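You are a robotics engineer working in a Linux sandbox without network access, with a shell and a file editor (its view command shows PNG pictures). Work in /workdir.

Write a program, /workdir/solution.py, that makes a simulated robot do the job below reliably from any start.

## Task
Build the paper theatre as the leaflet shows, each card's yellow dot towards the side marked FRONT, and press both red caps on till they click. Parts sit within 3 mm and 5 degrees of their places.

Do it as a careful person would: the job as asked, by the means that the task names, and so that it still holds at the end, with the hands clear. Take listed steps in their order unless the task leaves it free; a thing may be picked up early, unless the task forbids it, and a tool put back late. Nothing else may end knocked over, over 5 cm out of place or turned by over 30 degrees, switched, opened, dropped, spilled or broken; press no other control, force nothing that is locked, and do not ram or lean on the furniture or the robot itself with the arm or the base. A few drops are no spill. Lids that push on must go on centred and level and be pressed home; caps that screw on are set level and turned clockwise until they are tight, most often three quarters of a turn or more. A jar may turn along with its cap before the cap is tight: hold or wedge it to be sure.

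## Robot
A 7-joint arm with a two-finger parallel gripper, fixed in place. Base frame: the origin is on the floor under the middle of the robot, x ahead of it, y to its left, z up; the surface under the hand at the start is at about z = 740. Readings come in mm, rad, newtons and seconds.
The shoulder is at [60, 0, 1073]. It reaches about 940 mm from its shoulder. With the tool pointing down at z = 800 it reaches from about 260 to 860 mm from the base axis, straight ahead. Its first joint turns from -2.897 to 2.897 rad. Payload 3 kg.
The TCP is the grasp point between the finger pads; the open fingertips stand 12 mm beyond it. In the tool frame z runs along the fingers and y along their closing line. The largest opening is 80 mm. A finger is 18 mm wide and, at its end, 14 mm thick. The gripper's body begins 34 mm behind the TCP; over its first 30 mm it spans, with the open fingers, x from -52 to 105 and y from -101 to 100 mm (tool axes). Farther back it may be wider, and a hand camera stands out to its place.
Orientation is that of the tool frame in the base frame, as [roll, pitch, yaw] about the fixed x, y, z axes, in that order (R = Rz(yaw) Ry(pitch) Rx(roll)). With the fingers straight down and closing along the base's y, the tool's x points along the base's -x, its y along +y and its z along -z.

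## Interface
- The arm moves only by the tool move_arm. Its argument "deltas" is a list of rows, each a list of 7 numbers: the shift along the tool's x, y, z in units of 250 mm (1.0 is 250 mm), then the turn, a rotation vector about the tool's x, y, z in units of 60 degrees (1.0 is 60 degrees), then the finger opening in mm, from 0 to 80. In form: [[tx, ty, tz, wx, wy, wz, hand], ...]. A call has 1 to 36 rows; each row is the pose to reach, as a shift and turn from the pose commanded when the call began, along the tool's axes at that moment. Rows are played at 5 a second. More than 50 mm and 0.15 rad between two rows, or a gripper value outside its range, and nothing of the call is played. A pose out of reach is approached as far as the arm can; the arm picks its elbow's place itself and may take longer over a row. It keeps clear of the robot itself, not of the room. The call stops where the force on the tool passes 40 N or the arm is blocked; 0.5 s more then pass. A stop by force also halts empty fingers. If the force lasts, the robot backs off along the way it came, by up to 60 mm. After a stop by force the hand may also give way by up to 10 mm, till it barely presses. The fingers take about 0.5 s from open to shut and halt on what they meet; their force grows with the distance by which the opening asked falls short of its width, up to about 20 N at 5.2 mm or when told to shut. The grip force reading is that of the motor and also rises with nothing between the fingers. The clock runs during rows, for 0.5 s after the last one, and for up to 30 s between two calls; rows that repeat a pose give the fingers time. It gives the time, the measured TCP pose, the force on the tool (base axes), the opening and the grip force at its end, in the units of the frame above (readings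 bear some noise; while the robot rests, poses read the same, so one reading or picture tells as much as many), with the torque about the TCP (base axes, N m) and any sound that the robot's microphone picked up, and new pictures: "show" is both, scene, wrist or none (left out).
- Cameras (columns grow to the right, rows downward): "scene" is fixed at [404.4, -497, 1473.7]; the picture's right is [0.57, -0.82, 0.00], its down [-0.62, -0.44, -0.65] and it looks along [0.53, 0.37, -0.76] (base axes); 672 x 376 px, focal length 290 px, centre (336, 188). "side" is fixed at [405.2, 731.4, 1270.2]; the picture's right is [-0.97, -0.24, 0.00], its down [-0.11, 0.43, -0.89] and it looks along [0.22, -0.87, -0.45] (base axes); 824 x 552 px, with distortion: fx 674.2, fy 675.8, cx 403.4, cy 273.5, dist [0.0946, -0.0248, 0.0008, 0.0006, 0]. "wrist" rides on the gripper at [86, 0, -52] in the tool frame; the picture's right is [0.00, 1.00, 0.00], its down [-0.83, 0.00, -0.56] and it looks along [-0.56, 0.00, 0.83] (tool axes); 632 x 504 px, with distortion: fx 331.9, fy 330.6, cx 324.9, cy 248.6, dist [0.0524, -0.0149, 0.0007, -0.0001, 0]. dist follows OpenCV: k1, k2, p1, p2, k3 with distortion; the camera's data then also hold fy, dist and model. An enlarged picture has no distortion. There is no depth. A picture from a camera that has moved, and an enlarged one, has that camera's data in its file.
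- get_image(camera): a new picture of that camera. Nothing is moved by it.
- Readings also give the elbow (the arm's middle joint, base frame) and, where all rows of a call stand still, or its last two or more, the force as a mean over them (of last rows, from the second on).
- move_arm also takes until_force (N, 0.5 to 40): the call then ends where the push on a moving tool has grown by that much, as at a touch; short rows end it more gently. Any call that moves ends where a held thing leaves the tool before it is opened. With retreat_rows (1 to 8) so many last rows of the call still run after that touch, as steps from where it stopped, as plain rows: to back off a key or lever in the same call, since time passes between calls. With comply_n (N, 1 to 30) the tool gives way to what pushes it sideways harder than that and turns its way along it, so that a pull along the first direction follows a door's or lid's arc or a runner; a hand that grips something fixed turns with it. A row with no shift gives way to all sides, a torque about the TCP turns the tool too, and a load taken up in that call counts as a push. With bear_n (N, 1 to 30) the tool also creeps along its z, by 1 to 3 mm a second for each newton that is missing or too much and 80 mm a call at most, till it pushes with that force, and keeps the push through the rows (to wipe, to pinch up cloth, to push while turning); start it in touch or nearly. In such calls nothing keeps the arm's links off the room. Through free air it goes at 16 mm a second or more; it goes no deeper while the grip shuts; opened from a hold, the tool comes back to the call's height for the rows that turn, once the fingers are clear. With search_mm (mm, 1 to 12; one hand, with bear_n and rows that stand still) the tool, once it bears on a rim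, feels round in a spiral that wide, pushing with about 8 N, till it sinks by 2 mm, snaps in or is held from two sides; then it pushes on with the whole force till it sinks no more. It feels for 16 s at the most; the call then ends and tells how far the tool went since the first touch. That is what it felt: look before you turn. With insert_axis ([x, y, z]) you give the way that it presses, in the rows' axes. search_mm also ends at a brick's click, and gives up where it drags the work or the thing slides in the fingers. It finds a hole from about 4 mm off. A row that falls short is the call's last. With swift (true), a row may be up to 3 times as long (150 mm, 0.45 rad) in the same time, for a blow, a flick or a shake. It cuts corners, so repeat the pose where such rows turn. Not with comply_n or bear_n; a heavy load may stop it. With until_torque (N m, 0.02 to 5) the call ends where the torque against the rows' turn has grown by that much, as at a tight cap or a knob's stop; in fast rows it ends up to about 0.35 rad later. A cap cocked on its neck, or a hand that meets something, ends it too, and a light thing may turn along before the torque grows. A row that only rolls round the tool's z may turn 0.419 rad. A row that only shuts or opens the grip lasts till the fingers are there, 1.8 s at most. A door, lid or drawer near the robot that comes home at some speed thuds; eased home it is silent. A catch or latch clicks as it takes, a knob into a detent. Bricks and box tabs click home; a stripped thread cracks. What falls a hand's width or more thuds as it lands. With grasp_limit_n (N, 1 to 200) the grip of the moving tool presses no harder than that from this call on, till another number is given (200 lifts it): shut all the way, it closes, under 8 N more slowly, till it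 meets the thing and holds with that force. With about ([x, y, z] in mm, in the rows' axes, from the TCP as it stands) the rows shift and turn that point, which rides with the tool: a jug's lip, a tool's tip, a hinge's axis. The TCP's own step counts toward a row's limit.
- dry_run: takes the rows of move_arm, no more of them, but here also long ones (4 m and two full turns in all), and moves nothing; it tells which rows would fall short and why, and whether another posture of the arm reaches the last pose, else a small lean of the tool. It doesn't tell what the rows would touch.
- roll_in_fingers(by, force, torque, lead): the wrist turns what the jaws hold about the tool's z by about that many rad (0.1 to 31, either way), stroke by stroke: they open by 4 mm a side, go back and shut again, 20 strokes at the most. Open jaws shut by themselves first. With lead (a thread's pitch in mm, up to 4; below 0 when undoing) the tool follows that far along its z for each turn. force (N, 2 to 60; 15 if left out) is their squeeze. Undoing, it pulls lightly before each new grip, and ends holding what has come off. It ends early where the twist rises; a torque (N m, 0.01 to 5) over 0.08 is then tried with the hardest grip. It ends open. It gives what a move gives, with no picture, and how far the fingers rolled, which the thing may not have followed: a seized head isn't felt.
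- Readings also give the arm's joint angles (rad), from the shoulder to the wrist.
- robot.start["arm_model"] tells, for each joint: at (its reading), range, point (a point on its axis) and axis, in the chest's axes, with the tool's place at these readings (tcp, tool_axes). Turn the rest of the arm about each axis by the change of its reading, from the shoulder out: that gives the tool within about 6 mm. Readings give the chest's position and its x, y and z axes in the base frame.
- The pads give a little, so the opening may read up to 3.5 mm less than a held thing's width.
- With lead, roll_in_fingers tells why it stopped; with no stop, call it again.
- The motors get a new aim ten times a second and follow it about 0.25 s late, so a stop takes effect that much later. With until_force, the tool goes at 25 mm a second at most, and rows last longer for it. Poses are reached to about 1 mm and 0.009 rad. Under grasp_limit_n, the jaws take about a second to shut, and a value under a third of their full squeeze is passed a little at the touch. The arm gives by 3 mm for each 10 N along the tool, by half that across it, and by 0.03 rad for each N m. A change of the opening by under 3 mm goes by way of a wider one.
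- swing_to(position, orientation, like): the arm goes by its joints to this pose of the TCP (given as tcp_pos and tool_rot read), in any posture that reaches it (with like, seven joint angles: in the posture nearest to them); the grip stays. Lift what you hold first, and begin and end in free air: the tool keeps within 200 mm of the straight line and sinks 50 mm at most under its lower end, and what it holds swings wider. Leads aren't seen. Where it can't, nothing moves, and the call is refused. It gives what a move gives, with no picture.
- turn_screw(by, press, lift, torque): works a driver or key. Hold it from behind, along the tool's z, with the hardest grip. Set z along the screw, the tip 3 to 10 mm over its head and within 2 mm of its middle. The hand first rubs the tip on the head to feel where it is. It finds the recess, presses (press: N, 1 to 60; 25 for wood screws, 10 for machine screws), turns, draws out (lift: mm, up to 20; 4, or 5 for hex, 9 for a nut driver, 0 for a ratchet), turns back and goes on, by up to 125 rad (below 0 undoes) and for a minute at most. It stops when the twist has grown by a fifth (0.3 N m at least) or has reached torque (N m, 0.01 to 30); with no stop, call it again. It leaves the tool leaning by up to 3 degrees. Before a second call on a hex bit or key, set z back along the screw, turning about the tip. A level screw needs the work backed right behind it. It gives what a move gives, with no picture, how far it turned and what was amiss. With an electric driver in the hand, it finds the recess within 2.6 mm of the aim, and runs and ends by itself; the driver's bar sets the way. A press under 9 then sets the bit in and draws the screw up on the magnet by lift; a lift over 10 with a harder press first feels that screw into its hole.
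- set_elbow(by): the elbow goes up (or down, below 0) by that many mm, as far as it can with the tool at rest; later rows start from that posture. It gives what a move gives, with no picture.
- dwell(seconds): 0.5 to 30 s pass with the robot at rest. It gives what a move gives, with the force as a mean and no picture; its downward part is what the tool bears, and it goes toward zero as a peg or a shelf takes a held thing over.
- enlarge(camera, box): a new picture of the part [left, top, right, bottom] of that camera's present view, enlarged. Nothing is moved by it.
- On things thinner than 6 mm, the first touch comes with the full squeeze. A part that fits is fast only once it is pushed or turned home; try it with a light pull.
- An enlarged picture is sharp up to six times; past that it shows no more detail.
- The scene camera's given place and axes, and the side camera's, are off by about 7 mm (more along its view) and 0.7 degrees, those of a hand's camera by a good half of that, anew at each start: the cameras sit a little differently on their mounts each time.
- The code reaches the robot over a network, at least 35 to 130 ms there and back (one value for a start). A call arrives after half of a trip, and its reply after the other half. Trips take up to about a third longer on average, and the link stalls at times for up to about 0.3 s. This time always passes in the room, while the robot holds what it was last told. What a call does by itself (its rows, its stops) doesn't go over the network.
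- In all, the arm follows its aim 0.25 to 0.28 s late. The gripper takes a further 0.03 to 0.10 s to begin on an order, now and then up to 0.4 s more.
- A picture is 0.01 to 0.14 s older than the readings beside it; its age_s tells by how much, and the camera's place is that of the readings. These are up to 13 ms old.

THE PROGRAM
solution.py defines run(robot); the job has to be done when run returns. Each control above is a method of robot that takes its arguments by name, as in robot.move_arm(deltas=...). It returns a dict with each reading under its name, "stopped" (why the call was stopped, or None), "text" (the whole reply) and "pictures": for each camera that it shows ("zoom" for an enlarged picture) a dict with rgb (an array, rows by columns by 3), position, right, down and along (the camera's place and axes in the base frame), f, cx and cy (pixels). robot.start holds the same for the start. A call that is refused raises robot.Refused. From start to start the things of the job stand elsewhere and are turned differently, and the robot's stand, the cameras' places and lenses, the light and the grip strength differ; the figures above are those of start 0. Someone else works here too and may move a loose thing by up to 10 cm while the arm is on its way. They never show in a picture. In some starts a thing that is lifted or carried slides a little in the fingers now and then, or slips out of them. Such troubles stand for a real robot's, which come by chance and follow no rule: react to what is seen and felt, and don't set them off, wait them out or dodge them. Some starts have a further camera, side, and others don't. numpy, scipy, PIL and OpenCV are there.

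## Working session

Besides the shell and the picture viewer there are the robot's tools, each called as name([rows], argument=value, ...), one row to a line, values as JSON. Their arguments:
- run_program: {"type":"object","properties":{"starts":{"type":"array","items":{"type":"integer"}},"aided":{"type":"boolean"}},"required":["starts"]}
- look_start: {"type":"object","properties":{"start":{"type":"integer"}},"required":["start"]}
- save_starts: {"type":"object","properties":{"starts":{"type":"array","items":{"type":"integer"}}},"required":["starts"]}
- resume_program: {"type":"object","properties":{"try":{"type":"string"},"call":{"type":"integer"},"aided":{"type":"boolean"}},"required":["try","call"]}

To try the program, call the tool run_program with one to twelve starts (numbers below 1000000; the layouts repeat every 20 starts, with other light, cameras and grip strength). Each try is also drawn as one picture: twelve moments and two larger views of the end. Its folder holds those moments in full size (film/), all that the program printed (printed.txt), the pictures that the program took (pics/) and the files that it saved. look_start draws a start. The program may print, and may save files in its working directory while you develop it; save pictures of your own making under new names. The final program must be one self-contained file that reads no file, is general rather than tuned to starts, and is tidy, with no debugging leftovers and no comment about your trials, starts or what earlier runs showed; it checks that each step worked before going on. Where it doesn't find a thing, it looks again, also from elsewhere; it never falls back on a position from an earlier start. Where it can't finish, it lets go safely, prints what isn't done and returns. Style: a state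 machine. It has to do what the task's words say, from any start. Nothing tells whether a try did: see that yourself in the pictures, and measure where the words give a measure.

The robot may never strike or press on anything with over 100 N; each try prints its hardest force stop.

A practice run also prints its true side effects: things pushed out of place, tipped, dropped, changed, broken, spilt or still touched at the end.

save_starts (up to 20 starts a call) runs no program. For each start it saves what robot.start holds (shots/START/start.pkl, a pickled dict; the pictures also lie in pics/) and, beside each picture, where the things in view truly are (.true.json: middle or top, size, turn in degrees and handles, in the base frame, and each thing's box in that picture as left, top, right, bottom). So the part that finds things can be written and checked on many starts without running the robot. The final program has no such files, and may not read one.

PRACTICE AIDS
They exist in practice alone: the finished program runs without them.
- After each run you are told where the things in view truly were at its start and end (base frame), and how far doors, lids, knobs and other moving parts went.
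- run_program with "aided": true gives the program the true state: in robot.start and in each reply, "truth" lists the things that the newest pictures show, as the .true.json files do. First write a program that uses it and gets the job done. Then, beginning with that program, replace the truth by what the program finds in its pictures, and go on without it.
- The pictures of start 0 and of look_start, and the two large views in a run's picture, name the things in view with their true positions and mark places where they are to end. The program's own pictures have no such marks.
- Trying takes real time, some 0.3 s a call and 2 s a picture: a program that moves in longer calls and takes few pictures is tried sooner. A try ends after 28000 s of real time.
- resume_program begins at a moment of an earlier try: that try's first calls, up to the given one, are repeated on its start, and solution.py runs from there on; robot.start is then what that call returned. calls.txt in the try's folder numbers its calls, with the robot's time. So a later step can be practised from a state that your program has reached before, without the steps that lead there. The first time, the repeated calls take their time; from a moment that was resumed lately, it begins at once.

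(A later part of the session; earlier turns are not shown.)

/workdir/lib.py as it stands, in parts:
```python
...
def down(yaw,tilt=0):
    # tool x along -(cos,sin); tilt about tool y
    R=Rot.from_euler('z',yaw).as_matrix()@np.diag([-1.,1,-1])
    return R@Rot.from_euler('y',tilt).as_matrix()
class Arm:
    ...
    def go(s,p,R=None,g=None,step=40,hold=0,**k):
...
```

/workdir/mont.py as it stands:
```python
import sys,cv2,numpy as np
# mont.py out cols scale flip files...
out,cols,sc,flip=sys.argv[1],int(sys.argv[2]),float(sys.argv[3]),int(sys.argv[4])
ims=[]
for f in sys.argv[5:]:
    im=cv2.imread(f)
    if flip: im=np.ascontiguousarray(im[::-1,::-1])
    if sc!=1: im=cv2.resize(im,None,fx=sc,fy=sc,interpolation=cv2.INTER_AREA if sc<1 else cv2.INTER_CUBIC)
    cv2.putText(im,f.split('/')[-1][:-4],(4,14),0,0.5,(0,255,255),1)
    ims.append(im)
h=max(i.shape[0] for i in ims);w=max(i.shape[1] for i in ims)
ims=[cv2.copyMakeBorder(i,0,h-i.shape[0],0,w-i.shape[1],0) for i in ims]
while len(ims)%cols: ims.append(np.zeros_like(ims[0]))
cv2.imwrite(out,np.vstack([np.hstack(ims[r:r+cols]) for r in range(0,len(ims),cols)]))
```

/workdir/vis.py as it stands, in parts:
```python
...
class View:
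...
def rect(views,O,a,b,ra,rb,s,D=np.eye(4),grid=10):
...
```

View /workdir/pics/m.png

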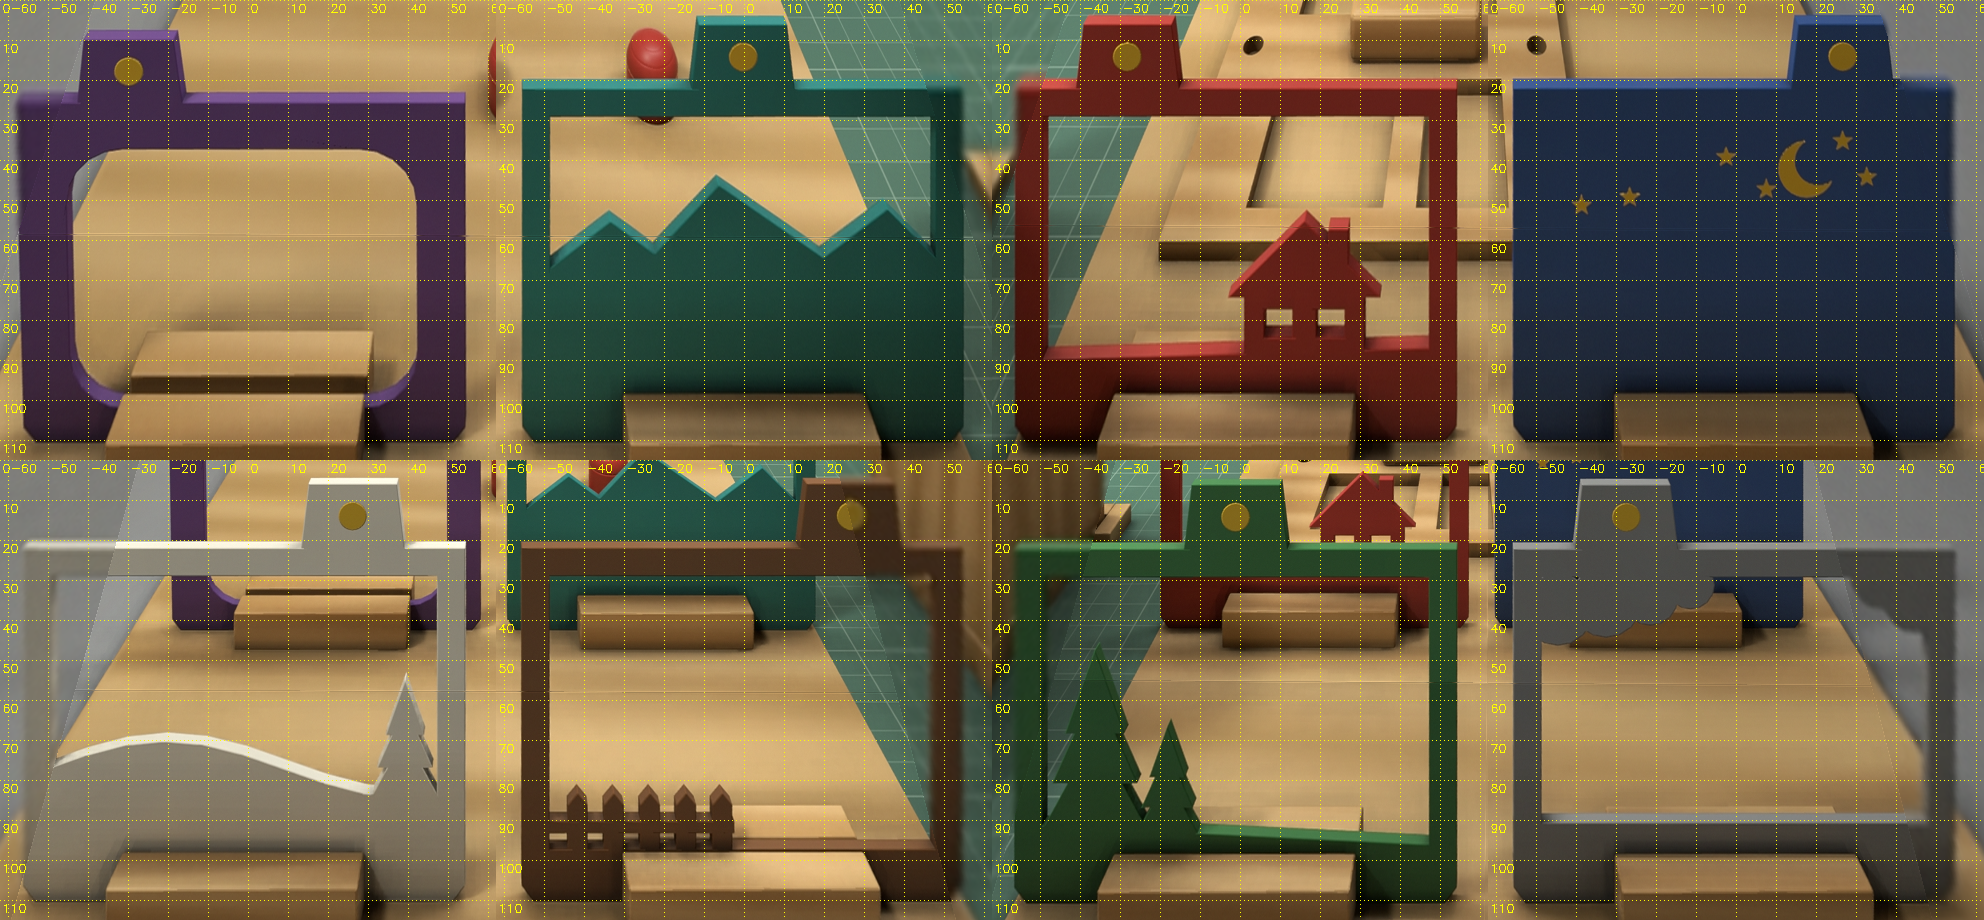

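```bash
cd /workdir; cat > t6.py <<'E'
from vis import *
V=[View(p) for p in pickle.load(open('views0.pkl','rb'))]
D,B,d=pickle.load(open('cal1.pkl','rb'))
for v in V: v.cx-=.5; v.cy-=.5
g=lambda t:[v for v in V if v.tag==t]
a=[rect(g(t),[730,-230,749+z],[0,-1,0],[-1,0,0],(-80,80),(-65,65),4,D) for t,z in (('f0',6),('f1',6),('f0',24))]
b=[rect(g('k1'),[718,140,749+26],[-1,0,0],[0,0,-1],(-20,20),(-15,35),10.4,D,5),
   rect(g('c3'),[628,-30-61,749+140],[1,0,0],[0,0,-1],(-20,20),(-5,45),10.4,D,5),
   rect(g('c2'),[628,-30-61,749+137],[1,0,0],[0,1,0],(-20,20),(-25,25),10.4,D,5),
   rect(g('c3'),[628,-30+50.5,749+130],[1,0,0],[0,0,-1],(-30,30),(-5,45),10.4,D,5)]
a=np.hstack(a);b=np.hstack(b); b=cv2.copyMakeBorder(b,0,0,0,a.shape[1]-b.shape[1],0)
cv2.imwrite('pics/m.png',np.vstack([a,b]))
E
python3 t6.py
```

```text
(no output)
```

View /workdir/pics/m.png

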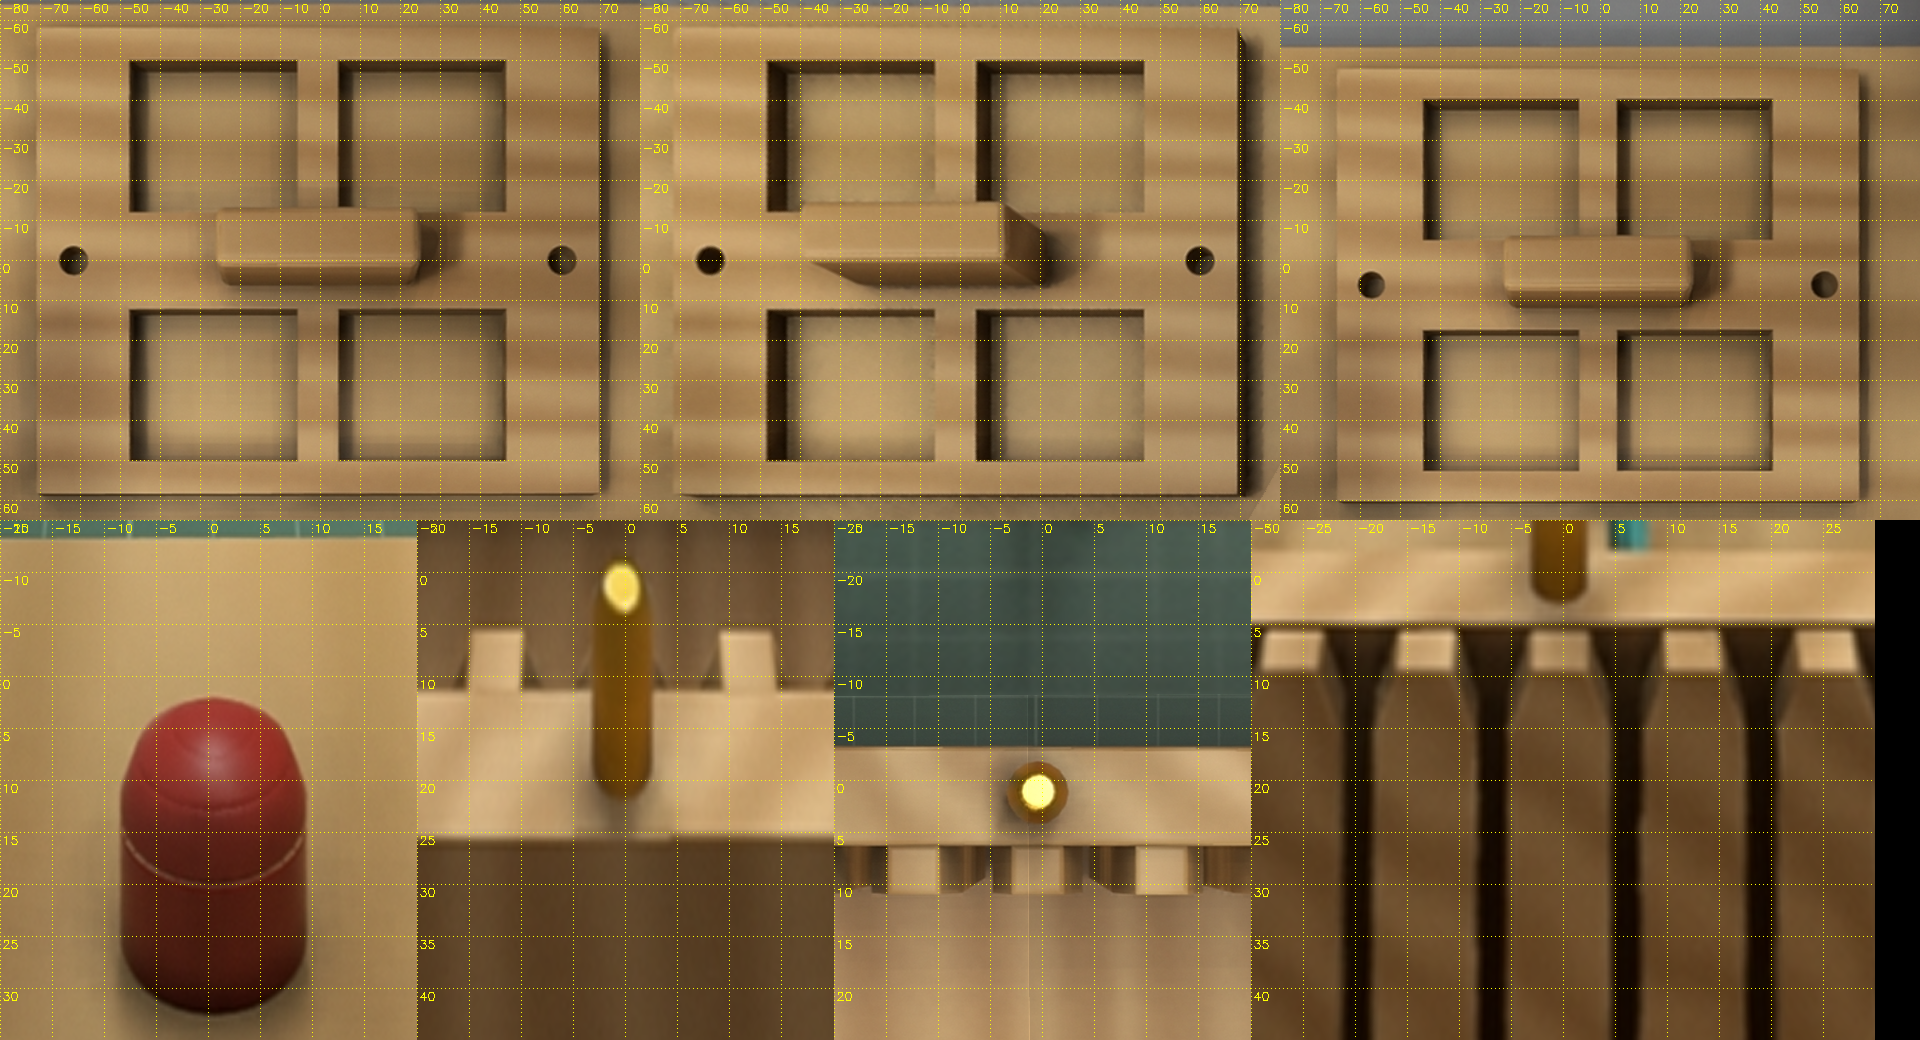

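```bash
cd /workdir
cat > solution.py <<'E'
exec(open('/workdir/lib.py').read())
def run(robot):
    a=Arm(robot); out=[]; log=open('log.txt','w')
    def L(*x): log.write(' '.join(map(str,x))+'\n'); log.flush()
    globals()['print']=L
    def pic(tag,box=None,cam='wrist'):
        r=robot.enlarge(camera=cam,box=box) if box else robot.get_image(camera=cam)
        p=r['pictures']['zoom' if box else cam]; p['tag']=tag; p['cam']=cam; p['tcp']=a.last['tcp_pos']; p['rot']=a.last['tool_rot']; out.append(p)
        pickle.dump(out,open('views.pkl','wb'))
        return r
    def tr(r,name):
        for t in r.get('truth',[]) if isinstance(r.get('truth'),list) else r['truth']['things']:
            if name in t['name']: L('   TRUE',t['name'],t['centre'],t['yaw'],t['tilt'])
    def snd(): L('   ',[l for l in a.last['text'].split('\n') if not any(l.startswith(k) for k in ('tcp','tool','ft_','joint','elbow','chest'))])
    C=np.array([628,-30,749.])
    a.go([560,-200,1050],down(0))
    cards=[('night',10,-300,-27,90),('cloud',-75,-300,27,90),('mountain',10,165,0,-90),('snow',-75,300,-27,90),('cottage',10,-165,27,90),('fir',-75,-165,0,90),('fence',-75,165,-27,90),('window',7,300,27,90)]
    for k,(nm,u,v,t,yaw) in enumerate(cards):
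        R=down(np.radians(yaw)); L('==',nm)
        a.go([a.p[0],a.p[1],1000]); a.go(C+[u,v+t,251],R,g=24)
        a.go(C+[u,v+t,130]); pic(nm+'_pre')
        a.go(C+[u,v+t,102],step=15); a.go(a.p,g=0,hold=2); snd()
        a.go(C+[u,v+t,125],step=10); a.go(C+[u,v+t,251]); su=(3.5-k)*13
        a.go(C+[su,t,251]); a.go(C+[su,t,226],step=15); snd()
        tr(pic(nm+'_hov'),nm); pic(nm+'_hov',[187,200,463,420]); pic(nm+'_hov',[187,0,463,220])
        for z in (212,190,150,112):
            r=a.go(C+[su,t,z],until_force=6,step=10); snd()
            if r['stopped']: break
        a.go(a.p,g=16,hold=1); snd(); a.go(a.p+[0,0,50]); tr(pic(nm+'_done'),nm)
    L('== roof'); a.go([a.p[0],a.p[1],1000])
    a.go([730,-230,1000],down(0),g=70); a.go([730,-230,900]); pic('roof_pre')
    a.go([730,-230,749+20],step=25); a.go(a.p,g=0,hold=2); snd()
    a.go([730,-230,930]); a.go(C+[0,0,181]); a.go(C+[0,0,161]); snd()
    tr(pic('roof_hov'),'roof'); pic('roof_hov',[100,100,550,460])
    a.go(C+[0,0,135],until_force=6,step=5); snd(); a.go(a.p,g=70,hold=1); a.go(a.p+[0,0,70]); tr(pic('roof_done'),'roof')
    for cy,pv in ((140,61),(205,-61)):
        L('== cap'); a.go([a.p[0],a.p[1],960]); a.go([718,cy,960],down(0),g=40); a.go([718,cy,830]); pic('cap_pre')
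        a.go([718,cy,749+14],step=20); a.go(a.p,g=0,hold=2); snd(); a.go([718,cy,940]); a.go(C+[0,pv,190]); a.go(C+[0,pv,157]); snd()
        tr(pic('cap_hov'),'cap'); pic('cap_hov',[225,240,425,400])
        a.go(C+[0,pv,135],until_force=4,step=5); snd()
        for i in range(8):
            r=a.go(a.p+[0,0,-1.5]); snd()
            if r['stopped'] or 'click' in r['text']: break
        a.go(a.p,g=40,hold=1); a.go(a.p+[0,0,60]); tr(pic('cap_done'),'cap')
E
```

```text
(no output)
```

run_program(starts=[0], aided=true)

```text
start 0: the program ran to its end; ended at 246 s after 222 calls; force stops 0; side effects: none; picture: runs/006_start0/film.png
truly, at the start (base frame, mm): window card middle [636.0, 270.0, 801.0], turned -90.0 degrees; fence card middle [553.0, 135.0, 801.0], turned -90.0 degrees; fir tree card middle [553.0, -195.0, 801.0], turned -90.0 degrees; cottage card middle [638.0, -195.0, 801.0], turned -90.0 degrees; snow hill card middle [553.0, 270.0, 801.0], turned -90.0 degrees; mountain card middle [638.0, 135.0, 801.0], turned -90.0 degrees; cloud card middle [553.0, -330.0, 801.0], turned -90.0 degrees; night sky card middle [638.0, -330.0, 801.0], turned -90.0 degrees; theatre roof middle [730.0, -230.0, 761.0], turned -90.0 degrees; pin cap middle [718.0, 205.0, 759.0], turned 90.0 degrees; pin cap middle [718.0, 140.0, 759.0], turned 90.0 degrees
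truly, at the end (base frame, mm): window card middle [582.0, -31.0, 815.0], turned -90.0 degrees; fence card middle [595.0, -31.0, 815.0], turned -90.0 degrees; fir tree card middle [608.0, -31.0, 815.0], turned -90.0 degrees; cottage card middle [621.0, -31.0, 815.0], turned -90.0 degrees; snow hill card middle [634.0, -31.0, 815.0], turned -90.0 degrees; mountain card middle [647.0, -31.0, 815.0], turned -90.0 degrees; cloud card middle [660.0, -32.0, 815.0], turned -90.0 degrees; night sky card middle [673.0, -31.0, 815.0], turned -90.0 degrees; theatre roof middle [627.0, -30.0, 881.0], turned -90.0 degrees; pin cap middle [627.0, -92.0, 887.0], turned 90.0 degrees; pin cap middle [628.0, 30.0, 887.0], turned 90.0 degrees; theatre case middle [628.0, -31.0, 817.0], turned -90.0 degrees; paper theatre board middle [658.0, -31.0, 751.0], turned -90.0 degrees; paper theatre leaflet middle [924.0, 0.0, 873.0], turned -91.0 degrees; pink long-sleeved baby top middle [887.0, -392.0, 766.0], its own corners (two of the hem, then the upper outer ends) [[820.0, -433.0, 744.0], [823.0, -362.0, 742.0], [877.0, -342.0, 774.0], [897.0, -349.0, 756.0]], the middle of its top edge [905.0, -344.0, 751.0], 17% lying open
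```

```bash
cd /workdir; cp runs/006_start0/views.pkl views1.pkl; f=runs/006_start0/log.txt; sed -n '1,28p' $f | cut -c1-260; echo ...; grep -E "TRUE|==" $f | tr '\n' ' '; echo; sed -n '/== roof/,$p' $f | cut -c1-230 | sed "s/'time_s: [0-9.]*', //; s/'joints allow[^']*'//" | head -48
```

```text
go [ 560. -200. 1050.] -> [559.2, -200.4, 1047.9] [-3.141, -0.003, -3.142] [-0.5, 0.4, -0.5] None
== night
go [ 560. -200. 1000.] -> [560.6, -201.3, 998.7] [3.142, 0.0, 3.141] [-0.3, 0.4, 0.6] None
go [ 638. -357. 1000.] -> [637.5, -356.8, 999.9] [-3.138, -0.002, -1.569] [0.5, 0.1, 0.8] None
go [ 638. -357.  879.] -> [636.3, -356.0, 879.6] [-3.14, -0.002, -1.572] [-0.2, 0.0, 1.0] None
go [ 638. -357.  851.] -> [637.3, -356.4, 851.6] [-3.14, -0.002, -1.571] [-0.2, 0.1, -0.3] None
go [ 638. -357.  851.] -> [637.3, -356.3, 851.6] [-3.14, -0.002, -1.571] [-0.6, 0.4, -0.5] None
    ['time_s: 9.7', 'mean force: [0.07, 0.03, 0.27]', 'moment: [0.02, 0.0, -0.03]', 'finger_gap: 2.1', 'grip_force: 19.9']
go [ 638. -357.  874.] -> [638.2, -356.2, 874.5] [-3.14, -0.002, -1.571] [0.0, -0.3, 0.1] None
go [ 638. -357. 1000.] -> [637.7, -357.0, 999.7] [3.141, 0.0, -1.571] [-0.2, -0.2, -0.4] None
go [ 673.5  -57.  1000. ] -> [674.6, -56.9, 1002.1] [3.141, -0.002, -1.571] [0.0, -1.2, -0.9] None
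go [673.5 -57.  975. ] -> [674.2, -55.9, 976.3] [-3.14, -0.002, -1.571] [0.3, 0.3, 0.5] None
    ['time_s: 15.4', 'moment: [-0.01, 0.02, 0.01]', 'finger_gap: 2.1', 'grip_force: 19.7']
   TRUE night sky card [674.0, -30.0, 926.0] -90.0 0
go [673.5 -57.  961. ] -> [674.0, -56.5, 960.8] [-3.14, -0.002, -1.571] [0.6, 0.1, 0.0] None
    ['time_s: 16.8', 'moment: [0.01, -0.01, 0.0]', 'finger_gap: 2.1', 'grip_force: 20.6']
go [673.5 -57.  939. ] -> [673.5, -57.0, 938.9] [-3.14, 0.0, -1.571] [0.0, 1.2, -1.6] None
    ['time_s: 18.2', 'moment: [0.03, 0.02, -0.04]', 'finger_gap: 2.1', 'grip_force: 19.6']
go [673.5 -57.  899. ] -> [673.4, -57.5, 899.2] [-3.14, -0.002, -1.571] [0.1, 0.1, -0.2] None
    ['time_s: 20.4', 'moment: [0.01, -0.02, -0.02]', 'finger_gap: 2.1', 'grip_force: 20.3']
go [673.5 -57.  861. ] -> [673.9, -56.4, 865.5] [-3.14, -0.002, -1.571] [-0.1, 0.4, 0.9] stopped in row 4: the force on the tool changed by as much as was asked; the commanded pose now lies on the row's line, as far along as the tool got
    ['time_s: 22.8', 'moment: [-0.01, -0.01, -0.01]', 'finger_gap: 2.1', 'grip_force: 19.9', "stopped in row 4: the force on the tool changed by as much as was asked; the commanded pose now lies on the row's line, as far along as the tool got"]
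go [673.9 -56.4 865.5] -> [673.9, -56.3, 865.5] [-3.14, -0.002, -1.571] [0.3, 0.2, 0.6] None
    ['time_s: 23.9', 'mean force: [-0.07, -0.35, -0.03]', 'moment: [-0.01, -0.01, 0.0]', 'finger_gap: 15.7', 'grip_force: 0.1']
go [673.9 -56.4 915.5] -> [673.3, -57.4, 915.1] [-3.14, -0.002, -1.571] [-0.6, -0.2, -0.1] None
   TRUE night sky card [674.0, -30.0, 815.0] -90.0 0
== cloud
go [ 673.9  -56.4 1000. ] -> [674.6, -57.4, 999.1] [-3.14, -0.002, -1.571] [-0.2, 0.4, -0.5] None
...
== night    TRUE night sky card [674.0, -30.0, 926.0] -90.0 0    TRUE night sky card [674.0, -30.0, 815.0] -90.0 0 == cloud    TRUE cloud card [660.0, -30.0, 926.0] -90.0 0    TRUE cloud card [660.0, -31.0, 815.0] -90.0 0 == mountain    TRUE mountain card [647.0, -30.0, 923.0] -90.0 0    TRUE mountain card [648.0, -30.0, 815.0] -90.0 0 == snow    TRUE snow hill card [634.0, -30.0, 924.0] -90.0 0    TRUE snow hill card [634.0, -29.0, 815.0] -90.0 0 == cottage    TRUE cottage card [622.0, -30.0, 926.0] -90.0 0    TRUE cottage card [621.0, -31.0, 815.0] -90.0 0 == fir    TRUE fir tree card [608.0, -30.0, 926.0] -90.0 0    TRUE fir tree card [608.0, -30.0, 815.0] -90.0 0 == fence    TRUE fence card [595.0, -29.0, 925.0] -90.0 0    TRUE fence card [595.0, -30.0, 815.0] -90.0 0 == window    TRUE window card [584.0, -32.0, 927.0] -90.0 0    TRUE window card [582.0, -31.0, 815.0] -90.0 0 == roof    TRUE theatre roof [631.0, -29.0, 903.0] -90.0 0    TRUE theatre roof [628.0, -30.0, 881.0] -90.0 0 == cap    TRUE pin cap [718.0, 204.0, 759.0] 90.0 0    TRUE pin cap [628.0, 32.0, 901.0] 91.0 2    TRUE pin cap [718.0, 204.0, 759.0] 90.0 0    TRUE pin cap [628.0, 30.0, 887.0] 90.0 0 == cap    TRUE pin cap [624.0, -91.0, 904.0] 90.0 0    TRUE pin cap [628.0, 30.0, 887.0] 90.0 0    TRUE pin cap [627.0, -92.0, 887.0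] 90.0 0    TRUE pin cap [628.0, 30.0, 887.0] 90.0 0 
== roof
go [ 582.9   -2.6 1000. ] -> [581.5, -3.5, 999.6] [3.141, -0.003, -1.569] [0.6, -0.2, 0.9] None
go [ 730. -230. 1000.] -> [731.4, -231.0, 1000.8] [3.14, -0.005, 3.14] [0.1, 1.2, -0.2] None
go [ 730. -230.  900.] -> [731.0, -230.7, 897.8] [-3.142, -0.001, -3.14] [-0.1, -0.3, -0.4] None
go [ 730. -230.  769.] -> [729.9, -229.6, 767.9] [-3.142, 0.0, -3.14] [0.4, 0.3, -0.1] None
go [ 730. -230.  769.] -> [729.8, -229.4, 767.7] [-3.14, 0.0, -3.14] [0.4, 1.1, 0.4] None
    ['mean force: [0.36, 0.33, 0.1]', 'moment: [-0.03, 0.02, 0.03]', 'finger_gap: 47.5', 'grip_force: 20.0']
go [ 730. -230.  930.] -> [729.2, -230.5, 929.4] [-3.142, -0.001, -3.14] [0.5, -0.8, -1.0] None
go [628. -30. 930.] -> [629.9, -29.3, 928.8] [-3.142, 0.0, 3.141] [0.1, -0.4, 0.0] None
go [628. -30. 910.] -> [630.1, -29.2, 909.6] [3.141, 0.002, -3.14] [0.1, -0.5, -1.7] None
    ['moment: [0.01, 0.01, -0.02]', 'finger_gap: 47.5', 'grip_force: 19.8']
   TRUE theatre roof [631.0, -29.0, 903.0] -90.0 0
go [628. -30. 884.] -> [627.2, -29.8, 887.7] [-3.138, 0.0, -3.139] [-0.8, -0.4, 1.4] stopped in row 6: the force on the tool changed by as much as was asked; the commanded pose now lies on the row's line, as far along as the tool 
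    ['moment: [-0.1, -0.01, -0.08]', 'finger_gap: 47.5', 'grip_force: 20.1', "stopped in row 6: the force on the tool changed by as much as was asked; the commanded pose now lies on the row's line, as far along as
go [627.2 -29.8 887.7] -> [627.2, -29.9, 887.6] [-3.138, 0.0, -3.139] [0.6, -0.1, 0.5] None
go [627.2 -29.8 957.7] -> [627.8, -29.6, 957.9] [-3.138, 0.0, -3.139] [-1.0, 0.2, -0.4] None
   TRUE theatre roof [628.0, -30.0, 881.0] -90.0 0
== cap
go [627.2 -29.8 960. ] -> [628.6, -29.8, 960.0] [-3.138, 0.0, -3.139] [0.0, -0.4, 0.3] None
go [718. 140. 960.] -> [719.1, 138.2, 962.2] [3.138, -0.003, 3.14] [-0.6, 0.7, -0.6] None
go [718. 140. 830.] -> [720.9, 136.7, 831.7] [3.135, -0.001, 3.14] [0.6, -0.6, 0.6] None
go [718. 140. 763.] -> [719.2, 137.7, 765.3] [3.135, -0.001, 3.142] [0.4, 0.0, 0.1] None
go [718. 140. 763.] -> [718.9, 137.8, 765.1] [3.135, -0.001, 3.14] [-0.5, 0.9, -0.6] None
    ['mean force: [0.31, 0.64, -0.05]', 'moment: [-0.02, -0.03, -0.03]', 'finger_gap: 17.7', 'grip_force: 19.9']
go [718. 140. 940.] -> [718.9, 138.2, 940.8] [3.136, -0.003, 3.141] [0.1, -0.7, -0.4] None
go [628.  31. 939.] -> [628.9, 31.0, 939.8] [3.133, 0.0, 3.14] [0.6, 0.5, -0.3] None
go [628.  31. 906.] -> [629.5, 31.5, 906.8] [3.134, 0.0, 3.14] [-0.1, 0.0, -0.5] None
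    ['moment: [0.0, 0.03, -0.02]', 'finger_gap: 17.7', 'grip_force: 19.8']
   TRUE pin cap [718.0, 204.0, 759.0] 90.0 0
   TRUE pin cap [628.0, 32.0, 901.0] 91.0 2
go [628.  31. 884.] -> [628.5, 31.4, 901.4] [3.134, -0.002, 3.14] [-0.2, -0.6, 0.5] stopped in row 3: the force on the tool changed by as much as was asked; the commanded pose now lies on the row's line, as far along as the tool g
    ['moment: [-0.01, 0.0, 0.07]', 'finger_gap: 17.4', 'grip_force: 20.6', "stopped in row 3: the force on the tool changed by as much as was asked; the commanded pose now lies on the row's line, as far along as t
go [628.5  31.4 899.9] -> [629.3, 30.3, 900.3] [3.134, -0.002, 3.14] [-1.2, -1.3, 0.3] None
    ['moment: [-0.01, 0.02, -0.01]', 'finger_gap: 17.4', 'grip_force: 19.9']
go [628.5  31.4 898.4] -> [629.0, 30.1, 898.0] [3.136, 0.0, 3.14] [0.3, -2.3, 0.7] None
    ['moment: [0.01, -0.01, 0.0]', 'finger_gap: 17.4', 'grip_force: 19.7']
go [628.5  31.4 896.9] -> [628.9, 30.2, 896.2] [3.135, -0.002, -3.141] [0.2, -0.7, -0.4] None
    ['moment: [-0.04, 0.01, -0.04]', 'finger_gap: 17.4', 'grip_force: 19.5']
go [628.5  31.4 895.4] -> [628.7, 30.2, 895.6] [3.137, 0.0, 3.14] [0.7, -2.1, -0.2] None
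    ['moment: [-0.04, -0.06, 0.01]', 'finger_gap: 17.4', 'grip_force: 20.0']
go [628.5  31.4 893.9] -> [628.9, 30.3, 893.4] [3.134, -0.002, -3.142] [0.1, -0.9, 0.1] None
    ['moment: [-0.05, -0.04, 0.01]', 'finger_gap: 17.4', 'grip_force: 20.2']
go [628.5  31.4 892.4] -> [628.7, 30.0, 891.8] [3.134, -0.002, 3.14] [0.6, 0.2, 1.2] None
    ['moment: [-0.04, -0.02, 0.03]', 'finger_gap: 17.4', 'grip_force: 20.6']
go [628.5  31.4 890.9] -> [628.9, 30.0, 891.6] [3.134, 0.0, 3.14] [-0.7, 0.2, 3.0] None
    ['moment: [-0.05, 0.0, 0.0]', 'finger_gap: 17.4', 'grip_force: 19.4']
go [628.5  31.4 889.4] -> [628.9, 30.2, 891.5] [3.135, 0.002, 3.14] [-0.2, -2.6, 6.6] None
    ['moment: [-0.05, 0.04, 0.0]', 'finger_gap: 17.4', 'grip_force: 19.5']
```

```bash
cd /workdir; mkdir -p v1; python3 -c "
import pickle,cv2
for i,p in enumerate(pickle.load(open('views1.pkl','rb'))): cv2.imwrite(f'v1/{i:02d}_{p[\"tag\"]}.png',p['rgb'][:,:,::-1])
"; python3 mont.py pics/m.png 4 0.75 1 v1/0[0-3]* v1/1[0-3]* v1/2[0-3]*
```

```text
(no output)
```

View /workdir/pics/m.png

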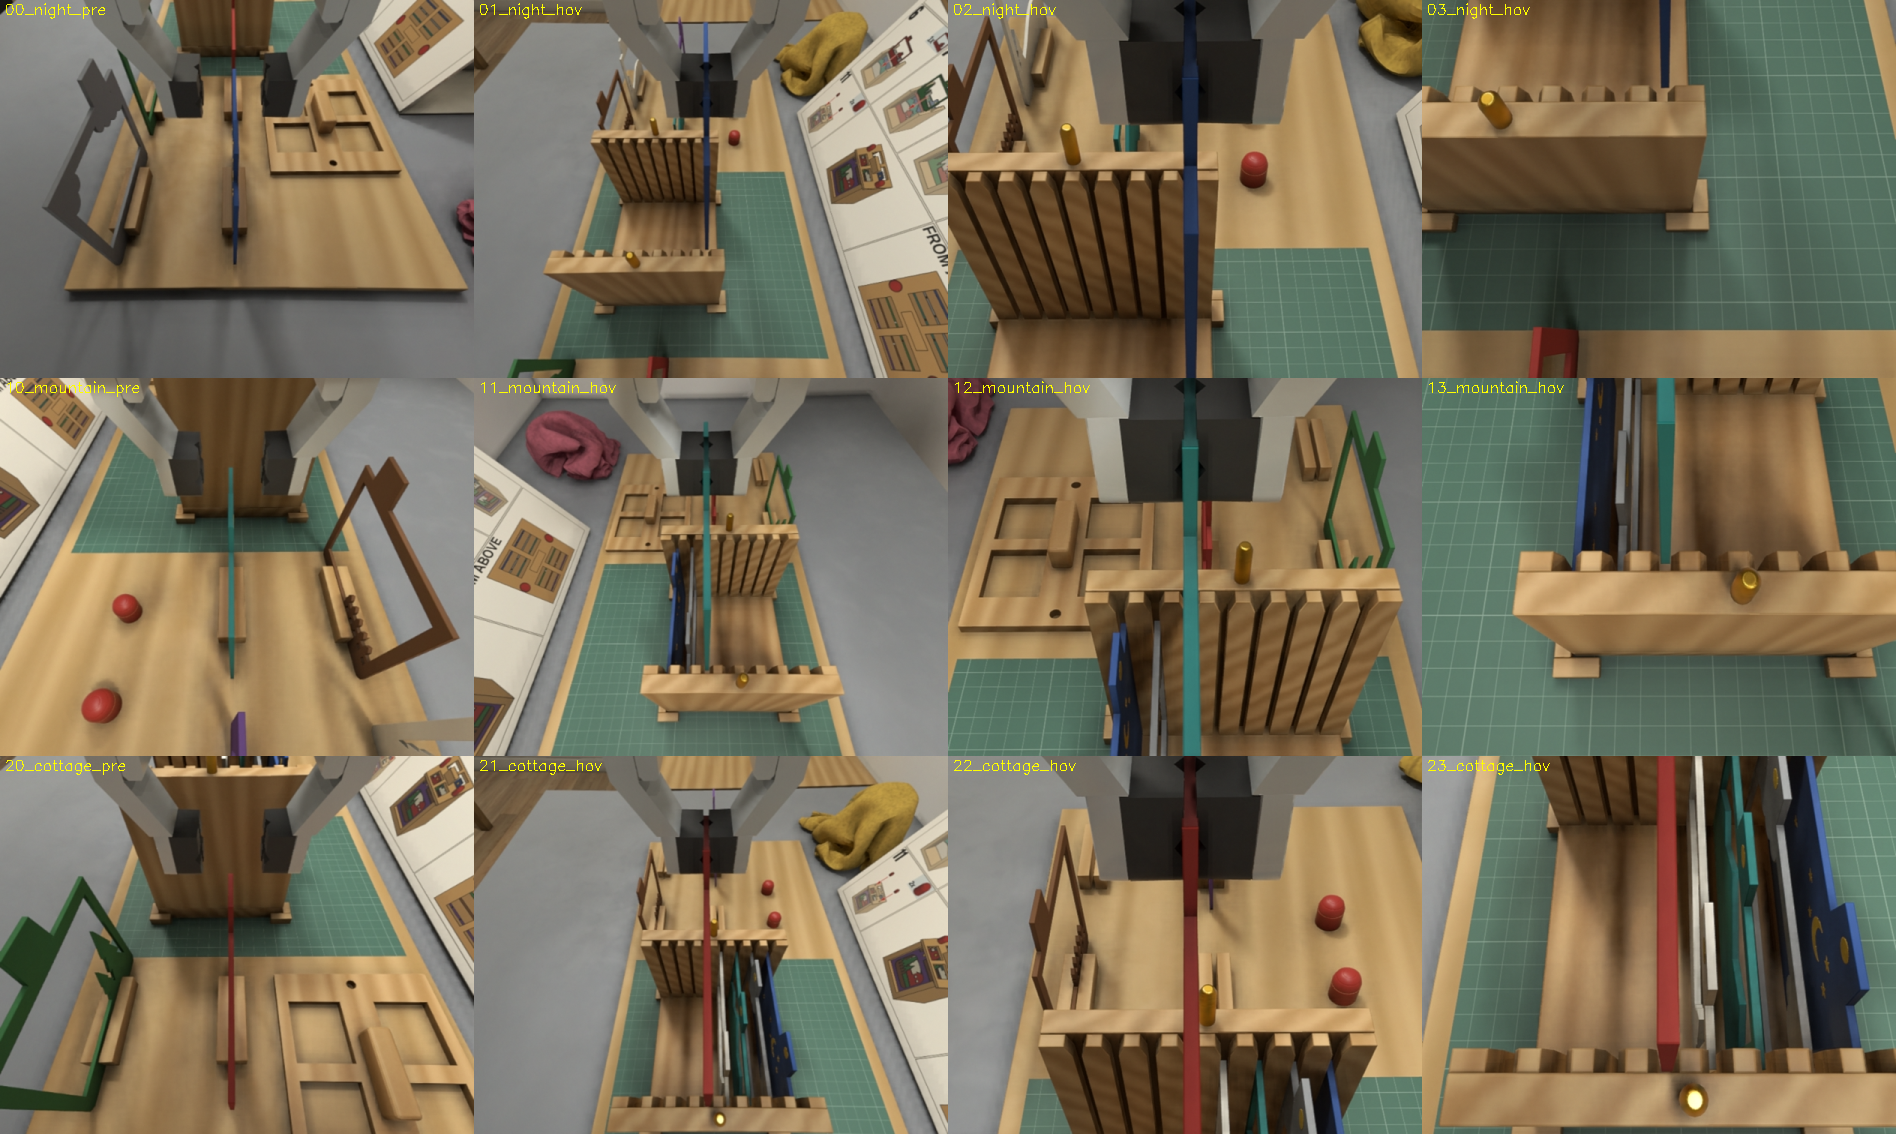

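```bash
cd /workdir; f=runs/006_start0/log.txt; grep -c click $f; tail -34 $f | grep -E "^go|click" | cut -c1-110; tail -22 runs/006_start0/calls.txt | tr '\n' ';'; python3 mont.py pics/m.png 4 0.75 1 v1/4[0-9]* v1/5[01]*
```

```text
0
go [628.5  31.4 960. ] -> [628.7, 30.7, 959.3] [3.135, -0.002, 3.14] [-0.1, -0.4, -0.1] None
go [718. 205. 960.] -> [719.4, 203.3, 959.0] [-3.14, 0.0, 3.138] [-0.8, -0.1, 0.4] None
go [718. 205. 830.] -> [718.9, 202.1, 828.7] [-3.14, 0.0, 3.138] [-0.4, 0.4, 0.2] None
go [718. 205. 763.] -> [719.6, 203.9, 763.0] [-3.14, 0.0, 3.138] [-0.1, -0.3, -0.6] None
go [718. 205. 763.] -> [719.7, 203.9, 762.1] [-3.14, 0.0, 3.138] [0.5, -0.5, 0.0] None
go [718. 205. 940.] -> [719.3, 203.3, 938.6] [-3.14, -0.002, 3.138] [0.5, -0.3, -1.1] None
go [628. -91. 939.] -> [627.2, -91.2, 939.6] [-3.14, 0.0, 3.14] [1.1, 0.3, -0.1] None
go [628. -91. 906.] -> [625.5, -91.2, 906.2] [-3.14, 0.0, 3.138] [-0.3, 0.0, -0.9] None
go [628. -91. 884.] -> [626.5, -91.3, 898.5] [-3.14, 0.0, 3.138] [-0.2, -0.3, 1.3] stopped in row 4: the force
go [626.5 -91.3 897. ] -> [627.1, -91.3, 898.3] [-3.14, 0.002, 3.138] [0.0, 0.1, 4.4] None
go [626.5 -91.3 895.5] -> [627.8, -91.6, 898.4] [3.141, 0.002, 3.138] [-1.4, 0.8, 5.6] None
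go [626.5 -91.3 894. ] -> [628.2, -91.7, 894.3] [-3.14, 0.002, 3.138] [2.9, 1.1, 0.9] None
go [626.5 -91.3 892.5] -> [628.2, -92.0, 892.4] [-3.14, 0.002, 3.138] [1.4, 0.4, 0.1] None
go [626.5 -91.3 891. ] -> [628.4, -91.9, 890.5] [-3.14, 0.0, 3.138] [0.3, 0.2, -0.8] None
go [626.5 -91.3 889.5] -> [628.6, -91.7, 889.4] [-3.14, 0.0, 3.138] [-0.1, -0.6, -0.1] None
go [626.5 -91.3 888. ] -> [628.7, -91.7, 888.9] [-3.14, 0.0, 3.138] [0.1, -0.2, 3.2] None
go [626.5 -91.3 886.5] -> [628.5, -92.0, 889.0] [-3.14, 0.003, 3.138] [1.4, 0.2, 5.1] None
go [626.5 -91.3 886.5] -> [628.5, -91.9, 889.1] [-3.14, 0.0, 3.138] [-0.5, 0.7, -0.2] None
go [626.5 -91.3 946.5] -> [627.4, -91.0, 944.6] [-3.14, 0.0, 3.138] [-0.6, -0.3, 0.0] None
201 225.8 s move_arm;202 227.9 s move_arm;203 228.0 s get_image;204 229.4 s move_arm;205 230.8 s move_arm;206 232.3 s move_arm;207 234.5 s move_arm;208 235.4 s move_arm;209 235.5 s get_image;210 235.6 s enlarge;211 237.0 s move_arm;212 237.7 s move_arm;213 238.5 s move_arm;214 239.3 s move_arm;215 240.1 s move_arm;216 240.8 s move_arm;217 241.6 s move_arm;218 242.4 s move_arm;219 243.2 s move_arm;220 244.8 s move_arm;221 245.8 s move_arm;222 245.9 s get_image;
```

View /workdir/pics/m.png

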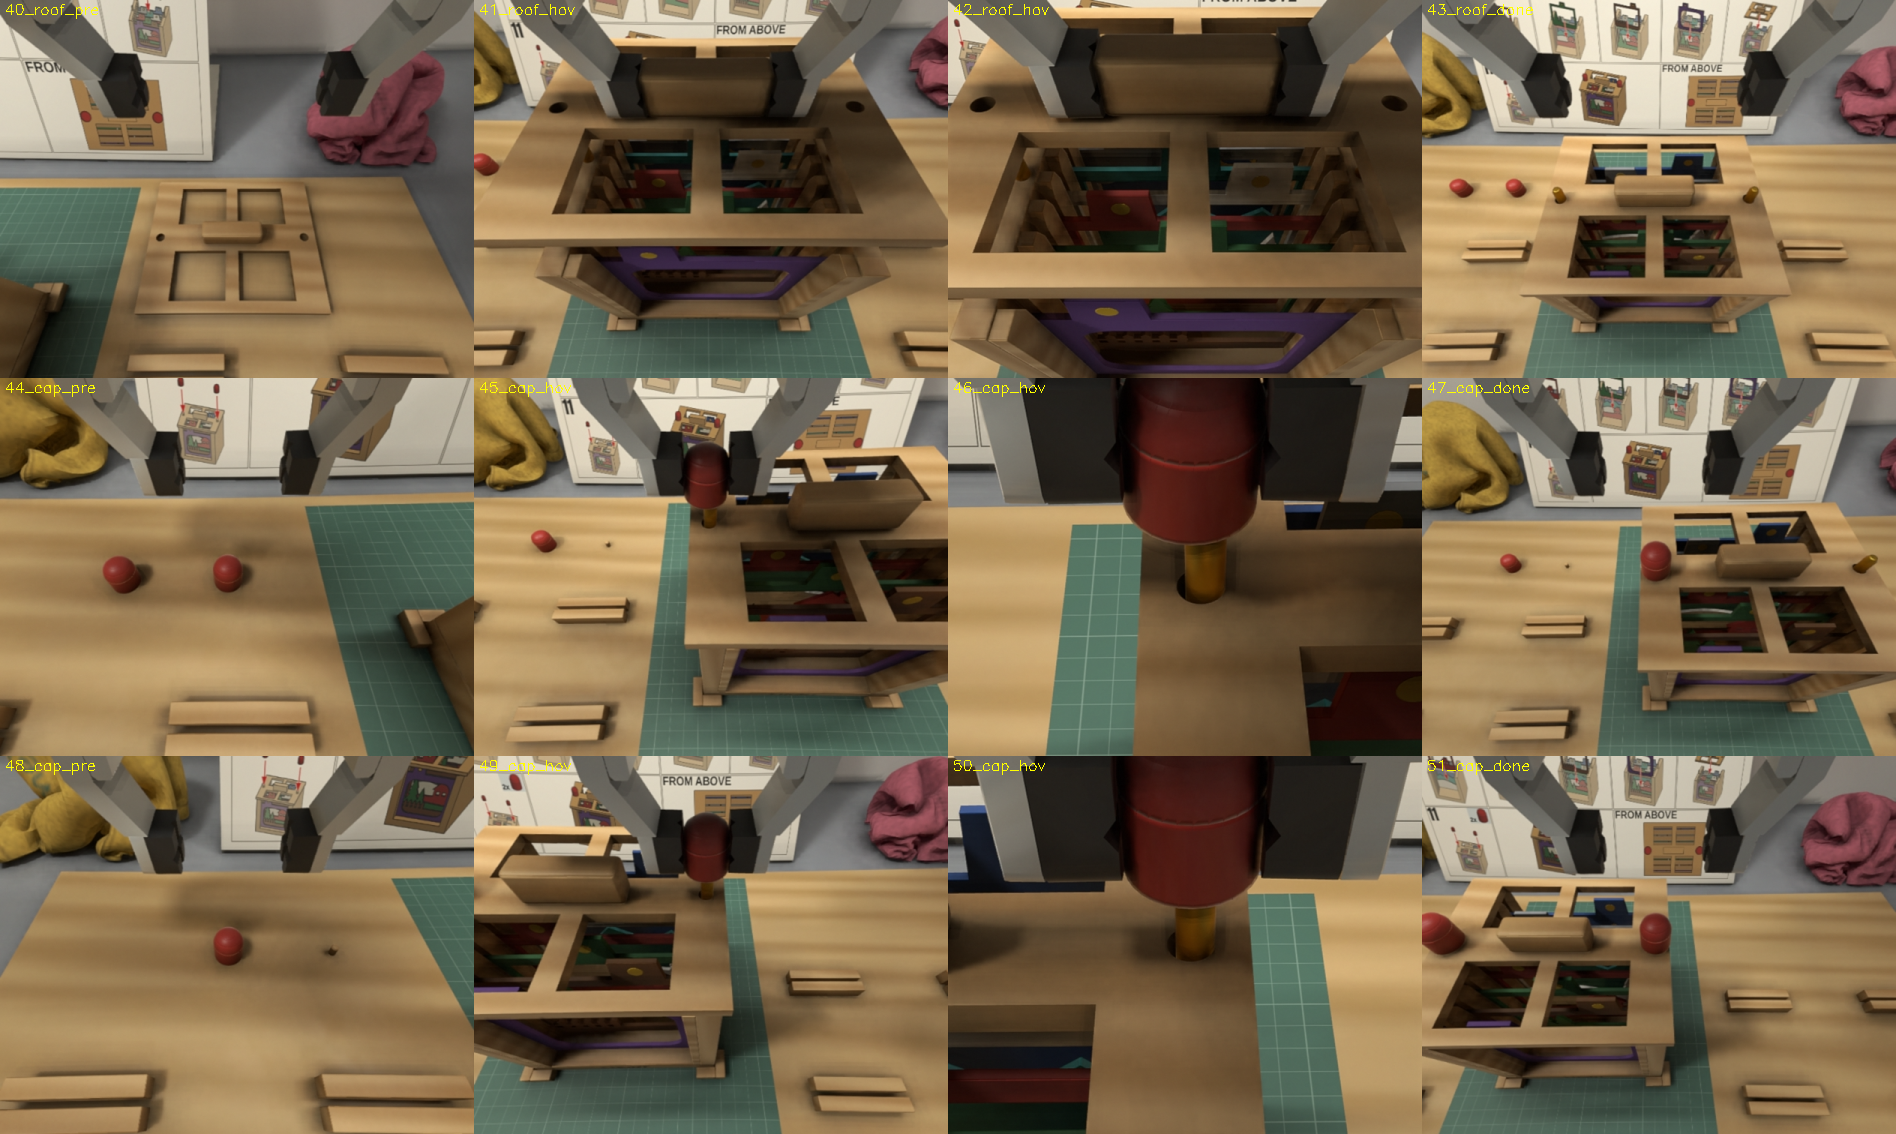

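```bash
cd /workdir; cat > solution.py <<'E'
exec(open('/workdir/lib.py').read())
def run(robot):
    a=Arm(robot); a.g=0; log=open('log.txt','w')
    def L(*x): log.write(' '.join(map(str,x))+'\n'); log.flush()
    globals()['print']=L
    def tr(name):
        r=robot.get_image(camera='wrist')
        for t in r.get('truth',[]) if isinstance(r.get('truth'),list) else r['truth']['things']:
            if name in t['name']: L('   TRUE',t['name'],t['centre'],t['yaw'],t['tilt'])
    def snd(): L('   ',[l for l in a.last['text'].split('\n') if not any(l.startswith(k) for k in ('tcp','tool','ft_','joint','elbow','chest','time','moment'))])
    for i in range(8):
        r=a.go(a.p+[0,0,-1.5]); snd()
        if r['stopped'] or 'click' in r['text']: L({k:v for k,v in r.items() if k not in('pictures','truth','text')}); break
    tr('cap')
    p=np.array(a.last['tcp_pos']); a.go(a.p+[0,0,4]); a.go(a.p+[0,0,6],until_force=3); snd(); tr('cap')
    a.go(a.p,g=40,hold=1); a.go(a.p+[0,0,50]); tr('cap')
    a.go([628,30,930],g=0); a.go([628,30,900],until_force=3); snd()
    r=a.go([628,30,885],until_force=28,step=3); snd(); tr('cap')
    a.go([628,30,960]); tr('cap')
E
```

```text
(no output)
```

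resume_program(try="006_start0", call=219, aided=true)

```text
start 0: the program ran to its end; ended at 260 s after 21 calls; force stops 0; side effects: none; picture: runs/007_start0/film.png
truly, at the start (base frame, mm): window card middle [636.0, 270.0, 801.0], turned -90.0 degrees; fence card middle [553.0, 135.0, 801.0], turned -90.0 degrees; fir tree card middle [553.0, -195.0, 801.0], turned -90.0 degrees; cottage card middle [638.0, -195.0, 801.0], turned -90.0 degrees; snow hill card middle [553.0, 270.0, 801.0], turned -90.0 degrees; mountain card middle [638.0, 135.0, 801.0], turned -90.0 degrees; cloud card middle [553.0, -330.0, 801.0], turned -90.0 degrees; night sky card middle [638.0, -330.0, 801.0], turned -90.0 degrees; theatre roof middle [730.0, -230.0, 761.0], turned -90.0 degrees; pin cap middle [718.0, 205.0, 759.0], turned 90.0 degrees; pin cap middle [718.0, 140.0, 759.0], turned 90.0 degrees
truly, at the end (base frame, mm): window card middle [582.0, -31.0, 815.0], turned -90.0 degrees; fence card middle [595.0, -31.0, 815.0], turned -90.0 degrees; fir tree card middle [608.0, -31.0, 815.0], turned -90.0 degrees; cottage card middle [621.0, -32.0, 815.0], turned -90.0 degrees; snow hill card middle [634.0, -31.0, 815.0], turned -90.0 degrees; mountain card middle [647.0, -31.0, 815.0], turned -90.0 degrees; cloud card middle [660.0, -32.0, 815.0], turned -90.0 degrees; night sky card middle [673.0, -31.0, 815.0], turned -90.0 degrees; theatre roof middle [627.0, -30.0, 881.0], turned -90.0 degrees; pin cap middle [628.0, -92.0, 886.0], turned 90.0 degrees; pin cap middle [628.0, 30.0, 887.0], turned 90.0 degrees; theatre case middle [628.0, -31.0, 817.0], turned -90.0 degrees; paper theatre board middle [658.0, -31.0, 751.0],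 turned -90.0 degrees; paper theatre leaflet middle [924.0, 0.0, 873.0], turned -91.0 degrees; yellow baby t-shirt middle [890.0, 328.0, 771.0], its own corners (two of the hem, then the upper outer ends) [[819.0, 298.0, 741.0], [882.0, 312.0, 742.0], [963.0, 277.0, 746.0], [851.0, 414.0, 741.0]], the middle of its top edge [964.0, 380.0, 749.0], 23% lying open
```

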